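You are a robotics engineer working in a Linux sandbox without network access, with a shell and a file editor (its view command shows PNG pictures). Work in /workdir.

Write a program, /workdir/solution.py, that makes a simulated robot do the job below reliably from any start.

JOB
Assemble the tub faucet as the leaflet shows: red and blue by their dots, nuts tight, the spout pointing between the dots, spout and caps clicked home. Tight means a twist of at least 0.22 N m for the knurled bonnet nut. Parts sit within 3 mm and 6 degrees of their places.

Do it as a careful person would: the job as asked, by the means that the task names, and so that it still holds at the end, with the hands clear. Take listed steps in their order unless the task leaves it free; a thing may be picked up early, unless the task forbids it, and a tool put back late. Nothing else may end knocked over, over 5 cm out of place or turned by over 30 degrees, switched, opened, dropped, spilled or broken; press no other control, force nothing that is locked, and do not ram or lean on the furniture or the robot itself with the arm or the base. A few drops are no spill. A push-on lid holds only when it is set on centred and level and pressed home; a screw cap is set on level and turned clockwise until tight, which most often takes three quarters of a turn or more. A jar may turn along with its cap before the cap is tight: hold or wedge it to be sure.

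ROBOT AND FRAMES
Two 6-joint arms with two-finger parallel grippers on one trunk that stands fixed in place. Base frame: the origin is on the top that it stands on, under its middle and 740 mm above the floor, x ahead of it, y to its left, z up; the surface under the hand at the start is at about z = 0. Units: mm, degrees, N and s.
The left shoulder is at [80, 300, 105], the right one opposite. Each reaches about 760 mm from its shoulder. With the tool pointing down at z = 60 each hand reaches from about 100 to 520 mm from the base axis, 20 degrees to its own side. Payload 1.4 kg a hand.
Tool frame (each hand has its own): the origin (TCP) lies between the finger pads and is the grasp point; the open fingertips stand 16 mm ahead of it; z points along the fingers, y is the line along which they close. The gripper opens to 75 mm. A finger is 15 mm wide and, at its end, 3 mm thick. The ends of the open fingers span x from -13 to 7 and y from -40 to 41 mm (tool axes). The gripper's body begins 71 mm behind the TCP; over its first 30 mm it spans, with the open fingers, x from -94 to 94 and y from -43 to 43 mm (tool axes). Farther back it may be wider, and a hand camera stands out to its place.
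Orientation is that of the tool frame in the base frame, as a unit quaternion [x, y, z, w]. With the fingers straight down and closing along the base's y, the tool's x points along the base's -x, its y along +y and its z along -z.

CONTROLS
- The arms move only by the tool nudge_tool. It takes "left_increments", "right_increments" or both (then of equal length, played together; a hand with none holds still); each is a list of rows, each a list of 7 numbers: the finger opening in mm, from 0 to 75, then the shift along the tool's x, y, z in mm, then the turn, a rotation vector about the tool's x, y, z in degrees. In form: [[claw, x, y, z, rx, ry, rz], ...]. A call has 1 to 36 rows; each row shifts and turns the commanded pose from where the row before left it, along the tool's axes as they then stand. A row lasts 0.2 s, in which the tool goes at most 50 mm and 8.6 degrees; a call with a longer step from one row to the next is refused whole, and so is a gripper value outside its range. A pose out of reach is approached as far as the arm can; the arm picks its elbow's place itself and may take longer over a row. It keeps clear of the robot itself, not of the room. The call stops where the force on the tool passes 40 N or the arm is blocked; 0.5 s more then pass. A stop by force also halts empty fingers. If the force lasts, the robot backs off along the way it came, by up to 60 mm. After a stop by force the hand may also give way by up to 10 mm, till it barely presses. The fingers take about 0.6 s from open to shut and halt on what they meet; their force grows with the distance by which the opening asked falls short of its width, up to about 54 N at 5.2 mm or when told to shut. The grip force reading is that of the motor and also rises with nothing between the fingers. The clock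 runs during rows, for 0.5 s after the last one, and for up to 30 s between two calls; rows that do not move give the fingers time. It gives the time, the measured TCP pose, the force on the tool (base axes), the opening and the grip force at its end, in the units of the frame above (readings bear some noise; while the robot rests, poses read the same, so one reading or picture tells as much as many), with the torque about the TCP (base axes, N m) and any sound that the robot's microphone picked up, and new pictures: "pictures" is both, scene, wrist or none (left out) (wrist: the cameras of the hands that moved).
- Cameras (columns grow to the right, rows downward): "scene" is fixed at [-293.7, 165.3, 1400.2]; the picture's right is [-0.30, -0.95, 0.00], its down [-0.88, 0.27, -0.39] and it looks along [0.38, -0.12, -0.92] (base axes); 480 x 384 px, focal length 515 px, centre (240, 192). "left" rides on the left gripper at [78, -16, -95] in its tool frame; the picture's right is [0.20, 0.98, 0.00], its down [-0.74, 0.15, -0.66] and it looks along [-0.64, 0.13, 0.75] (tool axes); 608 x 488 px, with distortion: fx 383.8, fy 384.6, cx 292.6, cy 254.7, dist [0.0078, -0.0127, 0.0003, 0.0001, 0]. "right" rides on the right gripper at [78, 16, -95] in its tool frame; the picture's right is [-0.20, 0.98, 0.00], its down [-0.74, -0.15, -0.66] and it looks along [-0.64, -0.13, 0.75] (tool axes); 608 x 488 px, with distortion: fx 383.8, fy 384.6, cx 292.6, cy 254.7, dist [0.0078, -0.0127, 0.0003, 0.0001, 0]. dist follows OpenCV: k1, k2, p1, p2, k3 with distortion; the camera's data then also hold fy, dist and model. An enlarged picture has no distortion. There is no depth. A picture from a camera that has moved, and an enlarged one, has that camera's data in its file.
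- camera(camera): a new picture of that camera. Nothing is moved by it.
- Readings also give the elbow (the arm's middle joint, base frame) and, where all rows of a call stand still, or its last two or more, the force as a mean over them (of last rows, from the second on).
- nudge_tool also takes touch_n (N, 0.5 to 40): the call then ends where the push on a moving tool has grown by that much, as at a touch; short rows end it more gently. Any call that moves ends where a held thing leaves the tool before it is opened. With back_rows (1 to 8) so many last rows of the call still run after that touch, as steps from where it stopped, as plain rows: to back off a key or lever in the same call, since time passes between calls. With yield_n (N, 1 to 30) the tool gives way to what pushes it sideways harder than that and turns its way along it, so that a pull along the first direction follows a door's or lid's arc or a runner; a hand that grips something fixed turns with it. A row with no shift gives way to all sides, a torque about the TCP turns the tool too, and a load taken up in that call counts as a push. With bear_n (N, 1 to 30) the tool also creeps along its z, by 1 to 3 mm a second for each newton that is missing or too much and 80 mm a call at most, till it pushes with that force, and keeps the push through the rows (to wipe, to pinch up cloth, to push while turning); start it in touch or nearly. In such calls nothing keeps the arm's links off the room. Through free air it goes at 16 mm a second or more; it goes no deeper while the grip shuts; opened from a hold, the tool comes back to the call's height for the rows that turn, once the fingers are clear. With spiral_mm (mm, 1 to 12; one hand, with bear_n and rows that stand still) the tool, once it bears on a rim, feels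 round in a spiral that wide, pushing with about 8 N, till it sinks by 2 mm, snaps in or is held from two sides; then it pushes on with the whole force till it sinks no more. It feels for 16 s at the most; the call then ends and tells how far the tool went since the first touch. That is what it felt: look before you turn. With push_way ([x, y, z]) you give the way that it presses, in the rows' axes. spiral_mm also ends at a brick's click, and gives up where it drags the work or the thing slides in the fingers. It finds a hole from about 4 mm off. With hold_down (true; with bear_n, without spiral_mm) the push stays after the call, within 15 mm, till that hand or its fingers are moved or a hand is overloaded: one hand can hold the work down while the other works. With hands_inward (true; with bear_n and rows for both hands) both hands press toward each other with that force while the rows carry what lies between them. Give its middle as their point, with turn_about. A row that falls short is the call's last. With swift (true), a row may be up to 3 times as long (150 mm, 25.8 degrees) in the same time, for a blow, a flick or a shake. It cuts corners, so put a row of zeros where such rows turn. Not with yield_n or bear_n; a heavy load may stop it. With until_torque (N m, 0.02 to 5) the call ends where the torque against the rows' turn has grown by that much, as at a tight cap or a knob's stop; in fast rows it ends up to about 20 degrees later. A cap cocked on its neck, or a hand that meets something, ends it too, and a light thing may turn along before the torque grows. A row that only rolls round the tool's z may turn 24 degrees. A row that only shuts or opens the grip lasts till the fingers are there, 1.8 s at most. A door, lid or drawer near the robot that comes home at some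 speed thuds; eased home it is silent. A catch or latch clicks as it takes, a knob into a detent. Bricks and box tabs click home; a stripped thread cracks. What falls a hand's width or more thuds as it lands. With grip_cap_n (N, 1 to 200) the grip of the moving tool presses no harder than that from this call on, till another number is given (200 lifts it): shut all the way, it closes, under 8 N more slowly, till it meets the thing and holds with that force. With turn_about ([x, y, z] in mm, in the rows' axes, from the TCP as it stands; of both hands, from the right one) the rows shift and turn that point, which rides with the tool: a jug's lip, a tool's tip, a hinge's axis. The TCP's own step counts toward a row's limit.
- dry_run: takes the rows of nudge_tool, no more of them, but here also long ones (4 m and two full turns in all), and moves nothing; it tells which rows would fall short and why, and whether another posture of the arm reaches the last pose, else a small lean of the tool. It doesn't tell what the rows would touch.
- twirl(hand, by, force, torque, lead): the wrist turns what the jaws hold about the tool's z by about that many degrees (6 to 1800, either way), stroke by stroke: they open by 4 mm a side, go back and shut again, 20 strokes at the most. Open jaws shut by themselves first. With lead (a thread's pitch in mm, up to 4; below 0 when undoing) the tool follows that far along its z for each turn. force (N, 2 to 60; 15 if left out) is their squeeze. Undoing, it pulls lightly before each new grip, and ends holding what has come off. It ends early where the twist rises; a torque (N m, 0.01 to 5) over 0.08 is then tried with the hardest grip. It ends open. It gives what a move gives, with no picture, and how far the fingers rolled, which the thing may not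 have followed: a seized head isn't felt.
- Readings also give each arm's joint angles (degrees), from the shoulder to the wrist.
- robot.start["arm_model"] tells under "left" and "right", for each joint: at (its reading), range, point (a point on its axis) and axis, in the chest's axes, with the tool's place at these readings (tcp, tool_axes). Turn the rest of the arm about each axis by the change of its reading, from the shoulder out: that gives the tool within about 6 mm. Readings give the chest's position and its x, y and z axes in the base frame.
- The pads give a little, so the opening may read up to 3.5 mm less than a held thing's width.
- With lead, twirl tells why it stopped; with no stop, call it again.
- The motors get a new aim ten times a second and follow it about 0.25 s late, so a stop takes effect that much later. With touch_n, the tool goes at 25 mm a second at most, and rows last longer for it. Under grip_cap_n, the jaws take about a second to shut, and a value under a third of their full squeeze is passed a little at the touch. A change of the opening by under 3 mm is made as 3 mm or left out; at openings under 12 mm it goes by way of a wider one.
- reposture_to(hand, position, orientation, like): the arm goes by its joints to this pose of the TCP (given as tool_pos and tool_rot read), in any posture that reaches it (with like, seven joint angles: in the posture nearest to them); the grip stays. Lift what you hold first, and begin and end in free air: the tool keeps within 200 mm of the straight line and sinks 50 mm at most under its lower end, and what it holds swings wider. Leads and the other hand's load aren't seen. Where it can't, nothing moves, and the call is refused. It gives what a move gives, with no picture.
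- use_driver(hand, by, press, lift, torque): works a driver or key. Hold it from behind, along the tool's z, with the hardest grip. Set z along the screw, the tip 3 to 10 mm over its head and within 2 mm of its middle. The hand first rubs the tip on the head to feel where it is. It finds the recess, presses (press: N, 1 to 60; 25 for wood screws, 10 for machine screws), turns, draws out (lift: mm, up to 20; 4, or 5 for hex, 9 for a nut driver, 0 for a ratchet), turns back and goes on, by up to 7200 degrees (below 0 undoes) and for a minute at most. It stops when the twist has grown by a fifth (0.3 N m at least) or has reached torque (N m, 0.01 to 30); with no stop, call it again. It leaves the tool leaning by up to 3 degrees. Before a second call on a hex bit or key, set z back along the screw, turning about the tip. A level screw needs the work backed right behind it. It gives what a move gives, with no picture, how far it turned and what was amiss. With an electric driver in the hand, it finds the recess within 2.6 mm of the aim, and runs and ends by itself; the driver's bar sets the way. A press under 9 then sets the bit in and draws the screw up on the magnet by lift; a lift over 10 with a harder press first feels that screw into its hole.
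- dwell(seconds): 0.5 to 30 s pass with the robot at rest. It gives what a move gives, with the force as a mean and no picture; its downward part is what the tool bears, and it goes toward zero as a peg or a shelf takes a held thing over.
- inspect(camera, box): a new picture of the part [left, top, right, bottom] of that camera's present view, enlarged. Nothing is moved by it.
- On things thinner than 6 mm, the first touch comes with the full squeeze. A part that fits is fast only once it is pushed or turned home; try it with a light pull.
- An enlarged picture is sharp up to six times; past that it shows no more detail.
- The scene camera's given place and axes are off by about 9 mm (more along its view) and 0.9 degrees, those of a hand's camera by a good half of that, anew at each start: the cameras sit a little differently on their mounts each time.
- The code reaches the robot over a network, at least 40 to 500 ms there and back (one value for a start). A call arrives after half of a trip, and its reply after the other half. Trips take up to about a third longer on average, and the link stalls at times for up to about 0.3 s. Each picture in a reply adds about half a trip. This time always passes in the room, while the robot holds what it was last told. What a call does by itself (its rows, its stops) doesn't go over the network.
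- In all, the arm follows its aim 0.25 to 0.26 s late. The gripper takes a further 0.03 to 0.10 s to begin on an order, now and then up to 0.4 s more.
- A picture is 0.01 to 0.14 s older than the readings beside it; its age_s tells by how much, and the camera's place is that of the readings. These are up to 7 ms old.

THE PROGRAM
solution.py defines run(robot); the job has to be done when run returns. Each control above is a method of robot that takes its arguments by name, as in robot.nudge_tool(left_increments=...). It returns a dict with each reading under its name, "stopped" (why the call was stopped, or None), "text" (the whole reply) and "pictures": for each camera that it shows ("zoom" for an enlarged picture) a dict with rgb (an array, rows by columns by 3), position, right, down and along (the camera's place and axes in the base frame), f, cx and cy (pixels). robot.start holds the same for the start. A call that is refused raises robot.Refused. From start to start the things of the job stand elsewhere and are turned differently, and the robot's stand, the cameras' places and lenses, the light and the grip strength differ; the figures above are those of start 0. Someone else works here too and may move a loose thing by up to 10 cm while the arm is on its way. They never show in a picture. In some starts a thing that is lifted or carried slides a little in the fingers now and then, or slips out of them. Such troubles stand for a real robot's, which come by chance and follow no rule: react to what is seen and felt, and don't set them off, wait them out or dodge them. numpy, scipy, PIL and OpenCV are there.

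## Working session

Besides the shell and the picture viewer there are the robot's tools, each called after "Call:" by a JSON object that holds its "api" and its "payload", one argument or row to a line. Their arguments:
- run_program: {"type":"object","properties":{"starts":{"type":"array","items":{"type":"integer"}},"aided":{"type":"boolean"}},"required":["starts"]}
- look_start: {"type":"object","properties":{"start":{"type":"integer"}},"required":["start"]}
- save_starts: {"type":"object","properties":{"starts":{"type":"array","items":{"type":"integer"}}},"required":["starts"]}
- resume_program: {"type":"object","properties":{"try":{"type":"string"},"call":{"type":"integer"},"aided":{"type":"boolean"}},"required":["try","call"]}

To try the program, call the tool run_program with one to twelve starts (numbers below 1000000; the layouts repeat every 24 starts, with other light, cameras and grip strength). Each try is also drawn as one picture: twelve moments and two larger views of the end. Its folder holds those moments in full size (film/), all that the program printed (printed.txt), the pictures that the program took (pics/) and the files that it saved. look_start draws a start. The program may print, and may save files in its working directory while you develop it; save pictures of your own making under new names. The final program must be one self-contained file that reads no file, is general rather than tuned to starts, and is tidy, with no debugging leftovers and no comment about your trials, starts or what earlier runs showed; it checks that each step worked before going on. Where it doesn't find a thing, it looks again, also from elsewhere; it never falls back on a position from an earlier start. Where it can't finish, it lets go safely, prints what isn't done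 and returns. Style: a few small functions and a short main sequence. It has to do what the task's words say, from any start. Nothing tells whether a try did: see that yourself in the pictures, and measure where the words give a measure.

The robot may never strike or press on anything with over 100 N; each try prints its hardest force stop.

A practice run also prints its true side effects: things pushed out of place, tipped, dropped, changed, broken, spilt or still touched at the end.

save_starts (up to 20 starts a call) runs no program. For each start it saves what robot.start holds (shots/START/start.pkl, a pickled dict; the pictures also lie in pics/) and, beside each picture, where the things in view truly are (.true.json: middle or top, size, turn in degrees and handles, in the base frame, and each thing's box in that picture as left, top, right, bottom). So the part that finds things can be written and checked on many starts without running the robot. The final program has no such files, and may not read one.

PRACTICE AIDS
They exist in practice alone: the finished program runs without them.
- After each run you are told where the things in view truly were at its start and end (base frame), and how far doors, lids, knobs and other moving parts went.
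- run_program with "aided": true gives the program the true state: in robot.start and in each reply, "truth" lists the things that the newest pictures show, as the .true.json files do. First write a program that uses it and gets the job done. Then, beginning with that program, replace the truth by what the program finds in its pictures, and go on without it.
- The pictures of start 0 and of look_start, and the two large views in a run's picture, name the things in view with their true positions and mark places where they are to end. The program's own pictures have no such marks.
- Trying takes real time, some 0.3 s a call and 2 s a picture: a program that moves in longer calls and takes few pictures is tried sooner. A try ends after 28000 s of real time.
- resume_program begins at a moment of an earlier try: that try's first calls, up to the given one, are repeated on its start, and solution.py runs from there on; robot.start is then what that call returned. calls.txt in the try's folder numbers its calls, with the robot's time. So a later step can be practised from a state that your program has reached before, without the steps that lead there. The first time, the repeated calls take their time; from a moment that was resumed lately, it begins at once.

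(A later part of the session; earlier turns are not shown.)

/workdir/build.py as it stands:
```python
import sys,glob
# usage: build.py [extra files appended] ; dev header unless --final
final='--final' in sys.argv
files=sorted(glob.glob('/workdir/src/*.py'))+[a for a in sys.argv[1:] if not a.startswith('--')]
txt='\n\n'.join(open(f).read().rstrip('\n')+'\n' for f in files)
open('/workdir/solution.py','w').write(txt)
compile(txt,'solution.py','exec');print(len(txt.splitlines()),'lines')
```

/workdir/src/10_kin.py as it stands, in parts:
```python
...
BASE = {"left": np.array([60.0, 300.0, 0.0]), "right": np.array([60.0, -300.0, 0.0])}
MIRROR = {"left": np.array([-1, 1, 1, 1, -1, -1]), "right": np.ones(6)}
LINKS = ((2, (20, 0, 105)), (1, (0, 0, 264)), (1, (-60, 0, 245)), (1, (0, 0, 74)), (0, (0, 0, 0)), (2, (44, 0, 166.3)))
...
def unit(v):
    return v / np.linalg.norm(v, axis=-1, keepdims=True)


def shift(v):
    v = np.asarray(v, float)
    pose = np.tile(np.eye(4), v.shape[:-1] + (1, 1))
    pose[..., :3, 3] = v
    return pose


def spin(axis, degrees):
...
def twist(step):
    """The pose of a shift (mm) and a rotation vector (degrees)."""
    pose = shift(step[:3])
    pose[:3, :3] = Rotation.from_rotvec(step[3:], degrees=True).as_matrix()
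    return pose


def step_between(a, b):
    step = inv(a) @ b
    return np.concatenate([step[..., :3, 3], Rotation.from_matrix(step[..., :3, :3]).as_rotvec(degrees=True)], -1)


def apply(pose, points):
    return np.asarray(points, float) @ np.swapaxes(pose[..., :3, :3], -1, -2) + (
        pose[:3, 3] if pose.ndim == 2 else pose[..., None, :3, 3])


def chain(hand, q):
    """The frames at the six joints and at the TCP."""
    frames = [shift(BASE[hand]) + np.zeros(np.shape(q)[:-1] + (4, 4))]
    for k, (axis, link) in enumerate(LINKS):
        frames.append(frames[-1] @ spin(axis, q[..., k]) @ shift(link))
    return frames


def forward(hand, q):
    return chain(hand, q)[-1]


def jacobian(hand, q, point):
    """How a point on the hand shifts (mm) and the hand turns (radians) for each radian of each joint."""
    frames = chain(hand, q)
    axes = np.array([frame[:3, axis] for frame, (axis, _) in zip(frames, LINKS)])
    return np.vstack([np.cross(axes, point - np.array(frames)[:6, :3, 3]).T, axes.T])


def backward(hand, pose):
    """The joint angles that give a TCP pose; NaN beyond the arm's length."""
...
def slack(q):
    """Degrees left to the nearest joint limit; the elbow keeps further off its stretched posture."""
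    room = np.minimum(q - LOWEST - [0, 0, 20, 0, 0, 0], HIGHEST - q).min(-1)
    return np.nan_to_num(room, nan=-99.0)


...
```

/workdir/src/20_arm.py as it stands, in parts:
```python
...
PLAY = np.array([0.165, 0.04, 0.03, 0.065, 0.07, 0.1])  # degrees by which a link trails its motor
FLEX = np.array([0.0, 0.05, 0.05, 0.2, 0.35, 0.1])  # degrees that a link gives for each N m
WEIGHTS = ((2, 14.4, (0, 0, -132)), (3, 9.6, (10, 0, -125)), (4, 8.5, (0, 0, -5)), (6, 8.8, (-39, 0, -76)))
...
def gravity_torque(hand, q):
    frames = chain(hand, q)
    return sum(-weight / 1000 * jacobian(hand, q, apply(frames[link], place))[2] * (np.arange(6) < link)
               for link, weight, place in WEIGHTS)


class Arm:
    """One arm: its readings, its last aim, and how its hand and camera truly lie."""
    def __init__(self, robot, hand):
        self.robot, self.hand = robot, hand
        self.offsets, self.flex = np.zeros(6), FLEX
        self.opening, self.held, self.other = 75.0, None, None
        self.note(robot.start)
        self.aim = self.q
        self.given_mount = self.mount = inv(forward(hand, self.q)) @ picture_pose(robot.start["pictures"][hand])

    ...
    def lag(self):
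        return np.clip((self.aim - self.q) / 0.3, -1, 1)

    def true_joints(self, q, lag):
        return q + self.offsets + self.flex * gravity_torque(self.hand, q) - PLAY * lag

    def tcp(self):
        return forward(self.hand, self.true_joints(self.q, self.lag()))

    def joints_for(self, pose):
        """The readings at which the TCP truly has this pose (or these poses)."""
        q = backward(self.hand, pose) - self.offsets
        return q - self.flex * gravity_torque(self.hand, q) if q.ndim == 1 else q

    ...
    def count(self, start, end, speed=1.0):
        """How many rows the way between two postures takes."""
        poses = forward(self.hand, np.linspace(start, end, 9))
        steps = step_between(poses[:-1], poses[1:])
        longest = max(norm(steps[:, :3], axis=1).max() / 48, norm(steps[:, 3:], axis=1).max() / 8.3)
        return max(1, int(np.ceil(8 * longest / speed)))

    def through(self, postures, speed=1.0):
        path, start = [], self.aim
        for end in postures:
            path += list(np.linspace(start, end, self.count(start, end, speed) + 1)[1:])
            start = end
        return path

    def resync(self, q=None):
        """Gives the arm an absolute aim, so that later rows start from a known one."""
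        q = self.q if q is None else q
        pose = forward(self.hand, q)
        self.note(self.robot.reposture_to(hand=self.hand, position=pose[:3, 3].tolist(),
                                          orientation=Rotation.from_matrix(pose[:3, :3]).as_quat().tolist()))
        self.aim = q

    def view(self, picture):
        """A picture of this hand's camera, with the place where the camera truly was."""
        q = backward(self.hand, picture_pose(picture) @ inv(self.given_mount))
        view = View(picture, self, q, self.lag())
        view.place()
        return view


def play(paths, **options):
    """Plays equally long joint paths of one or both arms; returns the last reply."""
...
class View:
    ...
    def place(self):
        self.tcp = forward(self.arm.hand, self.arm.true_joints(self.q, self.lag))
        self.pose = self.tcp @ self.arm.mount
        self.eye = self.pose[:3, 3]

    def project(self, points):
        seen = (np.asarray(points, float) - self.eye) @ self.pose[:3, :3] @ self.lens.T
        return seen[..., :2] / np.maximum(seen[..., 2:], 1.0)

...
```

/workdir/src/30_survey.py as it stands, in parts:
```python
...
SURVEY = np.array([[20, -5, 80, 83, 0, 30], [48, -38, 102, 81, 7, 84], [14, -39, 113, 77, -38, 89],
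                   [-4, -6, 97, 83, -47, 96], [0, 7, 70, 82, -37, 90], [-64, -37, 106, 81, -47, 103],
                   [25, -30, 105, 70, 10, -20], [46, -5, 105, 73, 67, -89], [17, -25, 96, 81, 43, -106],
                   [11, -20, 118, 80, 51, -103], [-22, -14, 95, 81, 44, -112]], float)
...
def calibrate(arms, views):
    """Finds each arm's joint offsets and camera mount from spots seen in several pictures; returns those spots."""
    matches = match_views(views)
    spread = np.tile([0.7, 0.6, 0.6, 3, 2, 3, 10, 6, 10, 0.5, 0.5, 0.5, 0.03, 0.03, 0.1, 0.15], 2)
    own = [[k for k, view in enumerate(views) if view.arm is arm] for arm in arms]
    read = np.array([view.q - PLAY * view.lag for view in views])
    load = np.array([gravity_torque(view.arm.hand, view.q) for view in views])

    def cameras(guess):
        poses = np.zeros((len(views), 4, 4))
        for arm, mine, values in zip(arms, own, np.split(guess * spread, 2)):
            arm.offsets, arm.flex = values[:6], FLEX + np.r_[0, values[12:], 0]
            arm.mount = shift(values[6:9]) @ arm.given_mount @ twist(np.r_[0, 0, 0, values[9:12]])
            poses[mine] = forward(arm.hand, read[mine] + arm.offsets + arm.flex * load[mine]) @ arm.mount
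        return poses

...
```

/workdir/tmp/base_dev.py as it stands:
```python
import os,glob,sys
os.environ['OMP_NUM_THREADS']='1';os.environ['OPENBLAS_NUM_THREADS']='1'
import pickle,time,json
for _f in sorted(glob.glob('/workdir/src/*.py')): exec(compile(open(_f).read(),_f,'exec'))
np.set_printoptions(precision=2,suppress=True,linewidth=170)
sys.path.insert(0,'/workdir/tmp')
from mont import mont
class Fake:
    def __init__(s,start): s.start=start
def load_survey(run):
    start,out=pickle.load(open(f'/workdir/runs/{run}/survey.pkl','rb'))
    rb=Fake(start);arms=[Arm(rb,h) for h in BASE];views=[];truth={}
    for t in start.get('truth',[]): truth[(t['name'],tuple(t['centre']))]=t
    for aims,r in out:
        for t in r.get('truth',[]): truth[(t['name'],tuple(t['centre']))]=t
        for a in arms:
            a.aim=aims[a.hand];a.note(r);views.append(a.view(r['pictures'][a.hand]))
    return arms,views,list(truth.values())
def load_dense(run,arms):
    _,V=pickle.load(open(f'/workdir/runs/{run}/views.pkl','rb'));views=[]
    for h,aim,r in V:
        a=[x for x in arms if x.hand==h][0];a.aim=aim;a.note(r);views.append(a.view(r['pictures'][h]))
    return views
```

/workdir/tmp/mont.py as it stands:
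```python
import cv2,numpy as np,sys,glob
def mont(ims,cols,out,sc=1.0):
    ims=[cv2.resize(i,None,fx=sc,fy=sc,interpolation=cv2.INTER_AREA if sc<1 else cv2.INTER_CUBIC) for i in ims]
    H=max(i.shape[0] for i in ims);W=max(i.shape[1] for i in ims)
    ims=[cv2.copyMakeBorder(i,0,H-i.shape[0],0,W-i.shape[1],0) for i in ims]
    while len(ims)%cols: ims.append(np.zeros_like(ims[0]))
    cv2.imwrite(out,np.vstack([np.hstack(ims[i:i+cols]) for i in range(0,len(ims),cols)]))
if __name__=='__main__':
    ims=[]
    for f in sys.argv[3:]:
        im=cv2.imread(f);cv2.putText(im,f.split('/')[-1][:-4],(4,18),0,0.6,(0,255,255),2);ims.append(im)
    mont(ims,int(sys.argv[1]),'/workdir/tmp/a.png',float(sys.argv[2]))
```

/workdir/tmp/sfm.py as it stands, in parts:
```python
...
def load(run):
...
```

View /workdir/tmp/a.png

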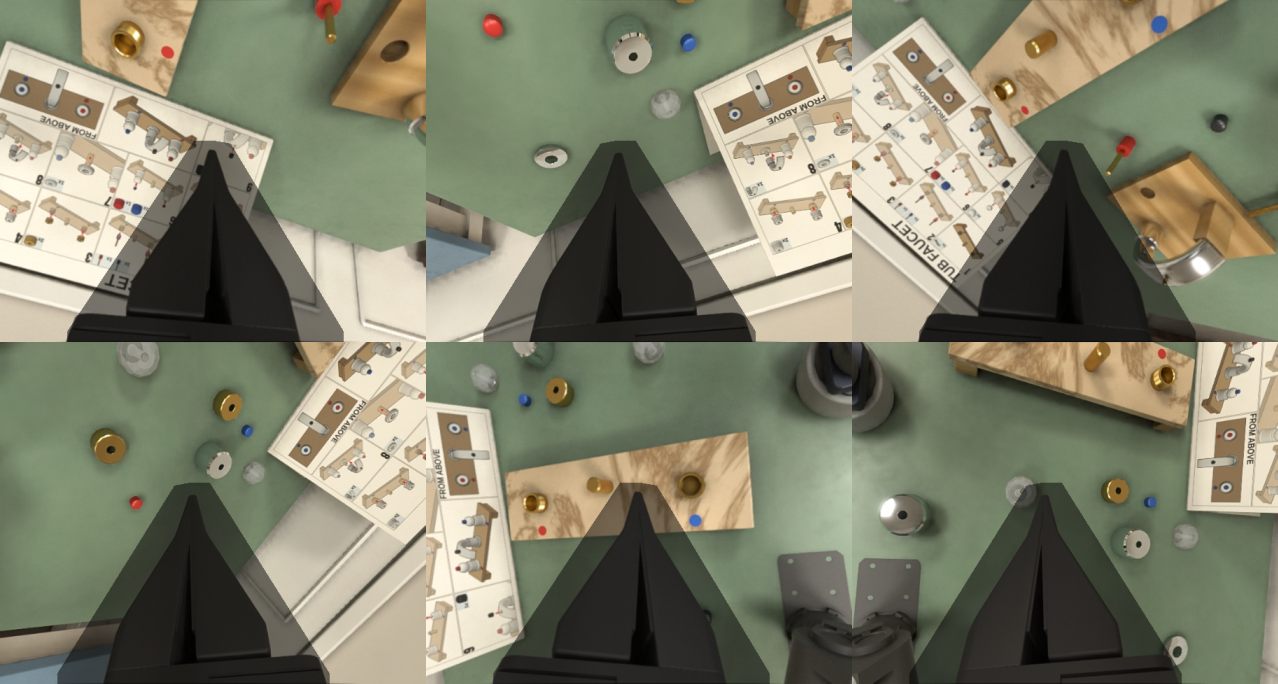

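```bash
cd /workdir; cat > tmp/fit2.py <<'E'
exec(open('/workdir/tmp/base_dev.py').read())
def fk2(h,Q,L):
    T=shift(BASE[h])
    for k,(ax,l) in enumerate(LINKS): T=T@twist(L[k])@spin(ax,Q[:,k])@shift(l)
    return T
sig=dict(sim=[30,30,30,3,3,3,5],mount=[10,10,10,1,1,1]*2,off=[2]*12,sag=[.5]*6,back=[.5]*6,scale=[1]*12,harm=[.5]*24,base=[3,3,3,.5,.5,.01]*2,link=[1,1,1,.3,.3,.3]*10,fr=[.3]*6)
for s in(0,3,22):
    truth,V,P,R,X,obs=pickle.load(open(f'/workdir/tmp/007_start{s}.pkl','rb'))
    arms,_,_=load_survey(f'008_start{s}');views=load_dense(f'007_start{s}',arms)
    Q=np.array([v.q for v in views]);G=np.array([gravity_torque(v.arm.hand,v.q) for v in views]);S=np.array([v.lag for v in views])
    E=np.array([v['cmd'] for v in V])-Q
    C=shift(P);C[:,:3,:3]=R
    print('start',s)
    for terms in([],['sag','back'],['sag','fr'],['sag','back','base'],['sag','back','scale'],['sag','back','harm'],['sag','back','link'],['sag','back','harm','link','base']):
        names=['sim','mount','off']+terms;Sg=np.concatenate([sig[n] for n in names]);cut=np.cumsum([len(sig[n]) for n in names])[:-1]
        def res(x):
            d={n:np.zeros(len(v)) for n,v in sig.items()};d.update(zip(names,np.split(x,cut)));o=[]
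            c=np.array([300,0,0]);C2=C.copy();C2[:,:3,3]=(P-c)*(1+d['sim'][6]/100);C2=shift(c)@twist(d['sim'][:6])@C2
            for k,a in enumerate(arms):
                I=[i for i,v in enumerate(views) if v.arm is a];g=lambda n:np.split(d[n],2)[k]
                q=Q[I];r=np.radians(q);hm=g('harm')
                q=q+g('off')+d['sag']*G[I]+d['back']*S[I]+d['fr']*E[I]+g('scale')*(r-r.mean(0))+hm[:6]*(np.sin(r)-np.sin(r).mean(0))+hm[6:]*(np.cos(r)-np.cos(r).mean(0))
                T=fk2(a.hand,q,np.r_[g('base'),g('link')].reshape(6,6))@shift(g('mount')[:3])@a.given_mount@twist(np.r_[0,0,0,g('mount')[3:]])
                o.append(step_between(T,C2[I])*[1,1,1,4,4,4])
            return np.r_[np.ravel(o)/0.25,x/Sg]
        f=least_squares(res,np.zeros(len(Sg)),method='lm');r=f.fun[:6*32].reshape(-1,6)*0.25
        ev=f.cost+0.5*np.linalg.slogdet((f.jac*Sg).T@(f.jac*Sg))[1]
        print('  ',terms,'mm',np.sqrt((r[:,:3]**2).mean(0)),'deg',(np.sqrt((r[:,3:]**2).mean(0))/4).round(3),'neg evidence',round(ev))
        if terms in(['sag','back'],['sag','back','base']):
            d=dict(zip(names,np.split(f.x,cut)));print('       ',*[d[n] for n in names[(2 if len(terms)==2 else 5):]])
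E
python3 tmp/fit2.py
```

```text
start 0
   [] mm [0.8  0.67 0.51] deg [0.14 0.17 0.2 ] neg evidence 844
   ['sag', 'back'] mm [0.51 0.42 0.37] deg [0.08 0.08 0.1 ] neg evidence 415
        [ 1.78  0.4   0.38  1.67  0.81 -0.13  0.8   0.02  0.38 -1.92 -1.69 -1.19] [0.   0.05 0.01 0.29 0.68 0.46] [-0.16 -0.04 -0.03 -0.08 -0.08 -0.14]
   ['sag', 'fr'] mm [0.5  0.43 0.39] deg [0.07 0.08 0.1 ] neg evidence 419
   ['sag', 'back', 'base'] mm [0.29 0.36 0.27] deg [0.08 0.07 0.08] neg evidence 332
        [ 0.73  0.02 -1.13  0.36 -0.27  0.   -0.69 -0.1   1.19 -0.02  0.24  0.  ]
   ['sag', 'back', 'scale'] mm [0.46 0.39 0.33] deg [0.08 0.08 0.08] neg evidence 413
   ['sag', 'back', 'harm'] mm [0.42 0.38 0.31] deg [0.07 0.07 0.07] neg evidence 392
   ['sag', 'back', 'link'] mm [0.26 0.32 0.21] deg [0.07 0.06 0.08] neg evidence 337
   ['sag', 'back', 'harm', 'link', 'base'] mm [0.21 0.3  0.19] deg [0.06 0.05 0.05] neg evidence 337
start 3
   [] mm [0.7  0.68 0.68] deg [0.12 0.19 0.2 ] neg evidence 883
   ['sag', 'back'] mm [0.3  0.39 0.48] deg [0.09 0.07 0.09] neg evidence 389
        [ 2.04  0.06  0.03  1.48  1.16  2.25  1.52  0.3  -0.95 -2.29 -0.98 -3.14] [0.   0.08 0.16 0.25 0.74 0.48] [-0.15 -0.06 -0.02 -0.04 -0.11 -0.12]
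   ['sag', 'fr'] mm [0.33 0.41 0.5 ] deg [0.1  0.07 0.09] neg evidence 408
   ['sag', 'back', 'base'] mm [0.26 0.28 0.39] deg [0.08 0.07 0.08] neg evidence 342
        [ 0.91 -1.25 -0.23  0.17 -0.17  0.   -0.91  1.11  0.21 -0.12  0.18  0.  ]
   ['sag', 'back', 'scale'] mm [0.27 0.31 0.43] deg [0.08 0.06 0.08] neg evidence 375
   ['sag', 'back', 'harm'] mm [0.26 0.29 0.39] deg [0.07 0.05 0.07] neg evidence 354
   ['sag', 'back', 'link'] mm [0.26 0.3  0.32] deg [0.07 0.06 0.08] neg evidence 357
   ['sag', 'back', 'harm', 'link', 'base'] mm [0.23 0.23 0.26] deg [0.06 0.04 0.06] neg evidence 345
start 22
   [] mm [0.59 0.63 0.41] deg [0.09 0.14 0.16] neg evidence 592
   ['sag', 'back'] mm [0.42 0.4  0.29] deg [0.07 0.06 0.08] neg evidence 353
        [-0.13 -0.26  0.49  3.47 -1.12  1.54  0.45 -0.12  0.34  3.41  0.78  1.95] [ 0.    0.04  0.03  0.34  0.63 -0.45] [-0.15 -0.05 -0.01 -0.05 -0.04 -0.1 ]
   ['sag', 'fr'] mm [0.42 0.43 0.27] deg [0.08 0.07 0.08] neg evidence 358
   ['sag', 'back', 'base'] mm [0.36 0.36 0.26] deg [0.07 0.06 0.07] neg evidence 328
        [ 0.08 -0.4  -0.81  0.21  0.11 -0.    0.18  0.43  0.95  0.05 -0.22  0.  ]
   ['sag', 'back', 'scale'] mm [0.41 0.39 0.29] deg [0.07 0.07 0.07] neg evidence 372
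   ['sag', 'back', 'harm'] mm [0.37 0.34 0.28] deg [0.05 0.07 0.06] neg evidence 347
   ['sag', 'back', 'link'] mm [0.35 0.36 0.27] deg [0.07 0.06 0.07] neg evidence 355
   ['sag', 'back', 'harm', 'link', 'base'] mm [0.29 0.27 0.22] deg [0.05 0.05 0.04] neg evidence 338
```

```bash
cd /workdir
python3 - <<'E'
import re
p='/workdir/src/20_arm.py';s=open(p).read()
s=s.replace("FLEX = np.array([0.0, 0.05, 0.05, 0.2, 0.35, 0.1])","FLEX = np.array([0.0, 0.05, 0.05, 0.3, 0.68, 0.45])")
s=s.replace("self.offsets, self.flex = np.zeros(6), FLEX","self.offsets, self.footing = np.zeros(6), np.eye(4)")
s=s.replace('''    def true_joints(self, q, lag):
        return q + self.offsets + self.flex * gravity_torque(self.hand, q) - PLAY * lag

    def tcp(self):
        return forward(self.hand, self.true_joints(self.q, self.lag()))
''','''    def pose_at(self, q, lag=0.0):
        """The TCP's true pose at these readings."""
        return self.footing @ forward(self.hand, q + self.offsets + FLEX * gravity_torque(self.hand, q) - PLAY * lag)

    def tcp(self):
        return self.pose_at(self.q, self.lag())
''')
s=s.replace('''        q = backward(self.hand, pose) - self.offsets
        return q - self.flex * gravity_torque(self.hand, q) if q.ndim == 1 else q''','''        q = backward(self.hand, inv(self.footing) @ pose) - self.offsets
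        return q - FLEX * gravity_torque(self.hand, q)''')
s=s.replace("self.tcp = forward(self.arm.hand, self.arm.true_joints(self.q, self.lag))","self.tcp = self.arm.pose_at(self.q, self.lag)")
s=s.replace('''    frames = chain(hand, q)
    return sum(-weight / 1000 * jacobian(hand, q, apply(frames[link], place))[2] * (np.arange(6) < link)
               for link, weight, place in WEIGHTS)''','''    frames, torque = chain(hand, q), np.zeros(np.shape(q))
    for link, weight, place in WEIGHTS:
        middle = (frames[link] @ shift(place))[..., :3, 3]
        for k in range(1, link):
            axis, lever = frames[k][..., :3, LINKS[k][0]], middle - frames[k][..., :3, 3]
            torque[..., k] -= weight / 1000 * (axis[..., 0] * lever[..., 1] - axis[..., 1] * lever[..., 0])
    return torque''')
open(p,'w').write(s)
p='/workdir/src/30_survey.py';s=open(p).read()
s=s.replace("spread = np.tile([0.7, 0.6, 0.6, 3, 2, 3, 10, 6, 10, 0.5, 0.5, 0.5, 0.03, 0.03, 0.1, 0.15], 2)","spread = np.tile([1.2, 0.4, 0.5, 3, 2, 3, 10, 6, 10, 0.5, 0.5, 0.5, 0.8, 0.8, 0.8, 0.2, 0.2], 2)")
s=s.replace('''    read = np.array([view.q - PLAY * view.lag for view in views])
    load = np.array([gravity_torque(view.arm.hand, view.q) for view in views])
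''','''    read = np.array([view.q - PLAY * view.lag + FLEX * gravity_torque(view.arm.hand, view.q) for view in views])
''')
s=s.replace("arm.offsets, arm.flex = values[:6], FLEX + np.r_[0, values[12:], 0]","arm.offsets = values[:6]\n            arm.footing = shift(BASE[arm.hand]) @ twist(np.r_[values[12:], 0]) @ shift(-BASE[arm.hand])")
s=s.replace("forward(arm.hand, read[mine] + arm.offsets + arm.flex * load[mine]) @ arm.mount","arm.footing @ forward(arm.hand, read[mine] + arm.offsets) @ arm.mount")
s+='''

def move_both(arms, postures, **options):
    rows = max(arm.count(arm.aim, posture) for arm, posture in zip(arms, postures))
    return play({arm: list(np.linspace(arm.aim, posture, rows + 1)[1:]) + [posture] * 2
                 for arm, posture in zip(arms, postures)}, **options)


def survey(arms):
    """Raises both hands and looks over the whole table from above."""
    move_both(arms, [arm.q + [0, -15, 0, -4, 0, 0] for arm in arms])
    for arm in arms:
        arm.resync(arm.aim)
        arm.opening = 0.0
    views = []
    for posture in SURVEY:
        reply = move_both(arms, [posture * MIRROR[arm.hand] for arm in arms], pictures="wrist")
        views += [arm.view(reply["pictures"][arm.hand]) for arm in arms]
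    return views
'''
open(p,'w').write(s)
E
cat > exp_close.py <<'E'
import pickle
HOME=np.array([0,-35,95,70,0,0.])
GP=np.array([[0,42,16],[0,-42,16],[-13,42,16],[7,-42,16],[94,20,-80],[94,-20,-80],[-94,43,-71],[-94,-43,-71],[0,70,-71],[0,-70,-71],[0,55,-30],[0,-55,-30],[-44,0,-170],[0,0,16]],float)
def run(robot):
    arms=[Arm(robot,h) for h in BASE]
    views=survey(arms);truth={}
    for t in robot.start['truth']+arms[0].reply['truth']: truth[(t['name'],tuple(t['centre']))]=t
    truth=list(truth.values())
    calibrate(arms,views)
    for a in arms: a.opening=75.
    move_both(arms,[HOME,HOME])
    def clear(a,Q):
        P=apply(a.pose_at(Q),GP);c=P[...,2].copy()
        for t in truth:
            d=apply(spin(2,-t['yaw']),(P-t['centre']).reshape(-1,3)).reshape(P.shape)
            ins=(abs(d[...,0])<t['size'][0]/2+30)&(abs(d[...,1])<t['size'][1]/2+30)
            c=np.minimum(c,np.where(ins,P[...,2]-t['foot_top_z'][1],999))
        return np.where(np.hypot(P[...,0],P[...,1])<120,-1,c).min(-1)
    rng=np.random.default_rng(0);out=[]
    def shoot(a,name,c,size):
        r=robot.camera(camera=a.hand);v=a.view(r['pictures'][a.hand]);u=v.project(c);s=max(41,size*384/norm(v.eye-c)*0.5)
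        z=a.view(robot.inspect(camera=a.hand,box=[int(max(0,u[0]-s*1.25)),int(max(0,u[1]-s)),int(min(608,u[0]+s*1.25)),int(min(488,u[1]+s))])['pictures']['zoom'])
        out.append((name,c,[dict(rgb=x.rgb,lens=x.lens,pose=x.pose,tcp=x.tcp,hand=a.hand) for x in (v,z)],[b.tcp() for b in arms]))
    def look(name,c,size,elev,dist,az=None):
        c=np.array(c,float);best=None
        for a in arms:
            n=6000;T=spin(2,rng.uniform(-180,180,n))@spin(1,180-rng.uniform(-15,45,n))@spin(0,rng.uniform(-35,35,n))
            ray=unit(np.c_[rng.uniform(-.15,.15,n),rng.uniform(-.42,-.05,n),np.ones(n)]);C=T@a.mount;d=np.einsum('nij,nj->ni',C[:,:3,:3],ray)
            T[:,:3,3]=c-d*dist-C[:,:3,3];Q=a.joints_for(T);k=slack(Q)>4
            Q,d=Q[k],d[k]
            if not len(Q): continue
            cost=abs(np.degrees(np.arcsin(-d[:,2]))-elev)+1000*(clear(a,Q)<12)+abs(Q[:,5])*.02
            if az is not None: cost+=0.5*np.degrees(np.arcsin(abs(unit(d[:,:2])@az)))
            for i in np.argsort(cost)[:30]:
                via=Q[i]+[0,-22,-5,-12,0,0]
                if cost[i]<500 and min(clear(a,np.linspace(x,y,15)).min() for x,y in((HOME,via),(via,Q[i])))>8:
                    if best is None or cost[i]<best[0]: best=(cost[i],a,Q[i],via)
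                    break
        if best is None: print('none',name);return
        _,a,q,via=best
        play({a:a.through([via,q])+[q]*2});shoot(a,name,c,size);play({a:a.through([via,HOME])})
    seen=set()
    for t in truth:
        n=t['name'];c=np.array(t['centre'])
        if n in seen or n in('leaflet','spout holder'): continue
        seen.add(n);R=spin(2,t['yaw'])[:3,:3]
        if 'plate' in n:
            look('valve',c+R@[115,0,10],70,15,170);look('valve',c+R@[115,0,10],70,75,150);look('post',c+R@[0,10,20],70,15,170);look('plate',c,400,80,380)
        elif 'arched' in n:
            look(n,c,190,10,260,R[:2,1]);look(n,c,190,80,260);look(n,c,190,35,260,R[:2,0])
        else:
            look(n,c,max(t['size'])*1.4,12,170);look(n,c,max(t['size'])*1.4,70,140)
    L,R_=arms
    for yaw in(0,90):
        T=shift([300,-120,170])@spin(2,yaw)@spin(1,180);q=R_.joints_for(T)
        play({R_:R_.through([q+[0,-10,0,-10,0,0],q])})
        ql=L.joints_for(shift([300,190,190])@spin(2,-90)@spin(1,135))
        play({L:L.through([ql])+[ql]*2});shoot(L,'gripper',T[:3,3]+[0,0,70],260)
    pickle.dump((truth,out),open('close.pkl','wb'))
E
python3 build.py exp_close.py; python3 - <<'E'
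exec(open('/workdir/tmp/base_dev.py').read())
print([backward('right',shift([300,-120,170])@spin(2,y)@spin(1,180)) for y in(0,90)],backward('left',shift([300,190,190])@spin(2,-90)@spin(1,135)))
E
```

```text
419 lines
[array([32.37, 15.17, 77.04, 87.79,  0.  , 32.37]), array([ 43.03,  13.3 ,  79.4 ,  87.3 ,  -0.  , -46.97])] [ -5.6   -7.43 100.78  81.08  44.73  82.11]
```

```bash
cd /workdir && ls && wc -l src/*.py exp_close.py
```

```text
__pycache__
build.py
exp_close.py
exp_survey.py
lib0.py
pics
runs
shots
solution.py
src
start0
tmp
   11 src/00_head.py
   96 src/10_kin.py
  138 src/20_arm.py
  107 src/30_survey.py
   59 exp_close.py
  411 total
```

```bash
cd /workdir && cat src/00_head.py src/10_kin.py src/20_arm.py
```

```text
"""Assembles the tub faucet in the leaflet's order."""
import itertools

import cv2
import numpy as np
from numpy.linalg import inv, norm
from scipy import ndimage
from scipy.optimize import least_squares
from scipy.spatial.transform import Rotation

cv2.setNumThreads(1)
# ---------------------------------------------------------------- kinematics
# Joint angles are in degrees and count the same way on both arms. A pose is a 4 x 4 matrix.

UP = np.array([0.0, 0.0, 1.0])
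BASE = {"left": np.array([60.0, 300.0, 0.0]), "right": np.array([60.0, -300.0, 0.0])}
MIRROR = {"left": np.array([-1, 1, 1, 1, -1, -1]), "right": np.ones(6)}
LINKS = ((2, (20, 0, 105)), (1, (0, 0, 264)), (1, (-60, 0, 245)), (1, (0, 0, 74)), (0, (0, 0, 0)), (2, (44, 0, 166.3)))
LOWEST = np.array([-148.0, -88, 2, -88, -88, -118])
HIGHEST = np.array([148.0, 118, 175, 88, 88, 118])


def unit(v):
    return v / np.linalg.norm(v, axis=-1, keepdims=True)


def shift(v):
    v = np.asarray(v, float)
    pose = np.tile(np.eye(4), v.shape[:-1] + (1, 1))
    pose[..., :3, 3] = v
    return pose


def spin(axis, degrees):
    angle = np.radians(degrees)
    pose = np.tile(np.eye(4), np.shape(angle) + (1, 1))
    i, j = (axis + 1) % 3, (axis + 2) % 3
    pose[..., i, i] = pose[..., j, j] = np.cos(angle)
    pose[..., j, i] = np.sin(angle)
    pose[..., i, j] = -np.sin(angle)
    return pose


def twist(step):
    """The pose of a shift (mm) and a rotation vector (degrees)."""
    pose = shift(step[:3])
    pose[:3, :3] = Rotation.from_rotvec(step[3:], degrees=True).as_matrix()
    return pose


def step_between(a, b):
    step = inv(a) @ b
    return np.concatenate([step[..., :3, 3], Rotation.from_matrix(step[..., :3, :3]).as_rotvec(degrees=True)], -1)


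def apply(pose, points):
    return np.asarray(points, float) @ np.swapaxes(pose[..., :3, :3], -1, -2) + (
        pose[:3, 3] if pose.ndim == 2 else pose[..., None, :3, 3])


def chain(hand, q):
    """The frames at the six joints and at the TCP."""
    frames = [shift(BASE[hand]) + np.zeros(np.shape(q)[:-1] + (4, 4))]
    for k, (axis, link) in enumerate(LINKS):
        frames.append(frames[-1] @ spin(axis, q[..., k]) @ shift(link))
    return frames


def forward(hand, q):
    return chain(hand, q)[-1]


def jacobian(hand, q, point):
    """How a point on the hand shifts (mm) and the hand turns (radians) for each radian of each joint."""
    frames = chain(hand, q)
    axes = np.array([frame[:3, axis] for frame, (axis, _) in zip(frames, LINKS)])
    return np.vstack([np.cross(axes, point - np.array(frames)[:6, :3, 3]).T, axes.T])


def backward(hand, pose):
    """The joint angles that give a TCP pose; NaN beyond the arm's length."""
    wrist = (pose @ shift(-np.array(LINKS[5][1])))[..., :3, 3] - BASE[hand]
    swing = np.degrees(np.arctan2(wrist[..., 1], wrist[..., 0]))
    turned = spin(2, -swing) @ pose
    slope = np.arctan2(turned[..., 0, 2], turned[..., 2, 2]) % (2 * np.pi)
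    out = np.hypot(wrist[..., 0], wrist[..., 1]) - 20 - 74 * np.sin(slope)
    high = wrist[..., 2] - 105 - 74 * np.cos(slope)
    upper, fore = 264.0, np.hypot(60, 245)
    cosine = (out ** 2 + high ** 2 - upper ** 2 - fore ** 2) / (2 * upper * fore)
    bend = np.arccos(np.where(abs(cosine) <= 1, cosine, np.nan))
    shoulder = np.arctan2(out, high) - np.arctan2(fore * np.sin(bend), upper + fore * np.cos(bend))
    elbow = bend + np.arctan2(60, 245)
    rest = [shoulder, elbow, slope - shoulder - elbow, -np.arcsin(np.clip(turned[..., 1, 2], -1, 1)),
            np.arctan2(turned[..., 1, 0], turned[..., 1, 1])]
    return np.stack([swing] + [np.degrees(a) for a in rest], -1)


def slack(q):
    """Degrees left to the nearest joint limit; the elbow keeps further off its stretched posture."""
    room = np.minimum(q - LOWEST - [0, 0, 20, 0, 0, 0], HIGHEST - q).min(-1)
    return np.nan_to_num(room, nan=-99.0)


def picture_pose(picture):
    pose = shift(picture["position"])
    pose[:3, :3] = Rotation.from_matrix(np.array([picture[k] for k in ("right", "down", "along")]).T).as_matrix()
    return pose
# ---------------------------------------------------------------- the arms

FRICTION = np.array([0.45, 0.65, 1.0, 1.15, 1.1, 1.0])  # degrees by which a moving joint trails its aim
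PLAY = np.array([0.165, 0.04, 0.03, 0.065, 0.07, 0.1])  # degrees by which a link trails its motor
FLEX = np.array([0.0, 0.05, 0.05, 0.3, 0.68, 0.45])  # degrees that a link gives for each N m
WEIGHTS = ((2, 14.4, (0, 0, -132)), (3, 9.6, (10, 0, -125)), (4, 8.5, (0, 0, -5)), (6, 8.8, (-39, 0, -76)))
PER_CALL = 36


class Trouble(Exception):
    """A step did not work out."""


def gravity_torque(hand, q):
    frames, torque = chain(hand, q), np.zeros(np.shape(q))
    for link, weight, place in WEIGHTS:
        middle = (frames[link] @ shift(place))[..., :3, 3]
        for k in range(1, link):
            axis, lever = frames[k][..., :3, LINKS[k][0]], middle - frames[k][..., :3, 3]
            torque[..., k] -= weight / 1000 * (axis[..., 0] * lever[..., 1] - axis[..., 1] * lever[..., 0])
    return torque


class Arm:
    """One arm: its readings, its last aim, and how its hand and camera truly lie."""

    def __init__(self, robot, hand):
        self.robot, self.hand = robot, hand
        self.offsets, self.footing = np.zeros(6), np.eye(4)
        self.opening, self.held, self.other = 75.0, None, None
        self.note(robot.start)
        self.aim = self.q
        self.given_mount = self.mount = inv(forward(hand, self.q)) @ picture_pose(robot.start["pictures"][hand])

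    def note(self, reply):
        self.reply = reply
        place = np.array(reply[self.hand + "_tool_pos"], float)
        pose = shift(place)
        pose[:3, :3] = Rotation.from_quat(reply[self.hand + "_tool_rot"]).as_matrix()
        q = (np.delete(reply[self.hand + "_joint angles"], 2) - [0, 0, 0, 0, 90, 0]) * MIRROR[self.hand]
        now = forward(self.hand, q)
        miss = np.r_[place - now[:3, 3], Rotation.from_matrix(pose[:3, :3] @ now[:3, :3].T).as_rotvec()]
        trust = np.array([15.0, 15, 15, 1300, 1300, 1300])
        slopes = np.radians(jacobian(self.hand, q, place)) * trust[:, None]
        self.q = q + np.linalg.solve(slopes.T @ slopes + 30 ** 2 * np.eye(6), slopes.T @ (miss * trust))
        self.width = reply[self.hand + "_width"]

    def lag(self):
        return np.clip((self.aim - self.q) / 0.3, -1, 1)

    def pose_at(self, q, lag=0.0):
        """The TCP's true pose at these readings."""
        return self.footing @ forward(self.hand, q + self.offsets + FLEX * gravity_torque(self.hand, q) - PLAY * lag)

    def tcp(self):
        return self.pose_at(self.q, self.lag())

    def joints_for(self, pose):
        """The readings at which the TCP truly has this pose (or these poses)."""
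        q = backward(self.hand, inv(self.footing) @ pose) - self.offsets
        return q - FLEX * gravity_torque(self.hand, q)

    def rows(self, path):
        poses = forward(self.hand, np.array([self.aim] + list(path)))
        return [[float(self.opening)] + step.tolist() for step in step_between(poses[:-1], poses[1:])]

    def count(self, start, end, speed=1.0):
        """How many rows the way between two postures takes."""
        poses = forward(self.hand, np.linspace(start, end, 9))
        steps = step_between(poses[:-1], poses[1:])
        longest = max(norm(steps[:, :3], axis=1).max() / 48, norm(steps[:, 3:], axis=1).max() / 8.3)
        return max(1, int(np.ceil(8 * longest / speed)))

    def through(self, postures, speed=1.0):
        path, start = [], self.aim
        for end in postures:
            path += list(np.linspace(start, end, self.count(start, end, speed) + 1)[1:])
            start = end
        return path

    def resync(self, q=None):
        """Gives the arm an absolute aim, so that later rows start from a known one."""
        q = self.q if q is None else q
        pose = forward(self.hand, q)
        self.note(self.robot.reposture_to(hand=self.hand, position=pose[:3, 3].tolist(),
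                                          orientation=Rotation.from_matrix(pose[:3, :3]).as_quat().tolist()))
        self.aim = q

    def view(self, picture):
        """A picture of this hand's camera, with the place where the camera truly was."""
        q = backward(self.hand, picture_pose(picture) @ inv(self.given_mount))
        view = View(picture, self, q, self.lag())
        view.place()
        return view


def play(paths, **options):
    """Plays equally long joint paths of one or both arms; returns the last reply."""
    length = len(next(iter(paths.values())))
    for first in range(0, length, PER_CALL):
        parts = {arm: path[first:first + PER_CALL] for arm, path in paths.items()}
        rows = {arm.hand + "_increments": arm.rows(part) for arm, part in parts.items()}
        reply = next(iter(paths)).robot.nudge_tool(**rows, **(options if first + PER_CALL >= length else {}))
        for arm, part in parts.items():
            arm.aim = part[-1]
            arm.note(reply)
        if reply["stopped"]:
            raise Trouble("a move was stopped: " + str(reply["stopped"]))
    return reply


class View:
    """A picture without distortion, and its camera."""

    def __init__(self, picture, arm, q, lag):
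        self.arm, self.q, self.lag = arm, q, lag
        self.lens = np.array([[picture["f"], 0, picture["cx"] - 0.5],
                              [0, picture.get("fy", picture["f"]), picture["cy"] - 0.5], [0, 0, 1]])
        self.rgb = np.ascontiguousarray(picture["rgb"], np.uint8)
        if "dist" in picture:
            self.rgb = cv2.undistort(self.rgb, self.lens, np.array(picture["dist"], float))
        self.width = arm.width

    def place(self):
        self.tcp = self.arm.pose_at(self.q, self.lag)
        self.pose = self.tcp @ self.arm.mount
        self.eye = self.pose[:3, 3]

    def project(self, points):
        seen = (np.asarray(points, float) - self.eye) @ self.pose[:3, :3] @ self.lens.T
        return seen[..., :2] / np.maximum(seen[..., 2:], 1.0)

    def rays(self, pixels):
        return unit(np.insert(np.asarray(pixels, float), 2, 1.0, -1) @ inv(self.lens).T @ self.pose[:3, :3].T)

    def on_level(self, pixels, z):
        rays = self.rays(pixels)
        return self.eye + rays * (z - self.eye[2]) / np.minimum(rays[..., 2:], -1e-3)
```

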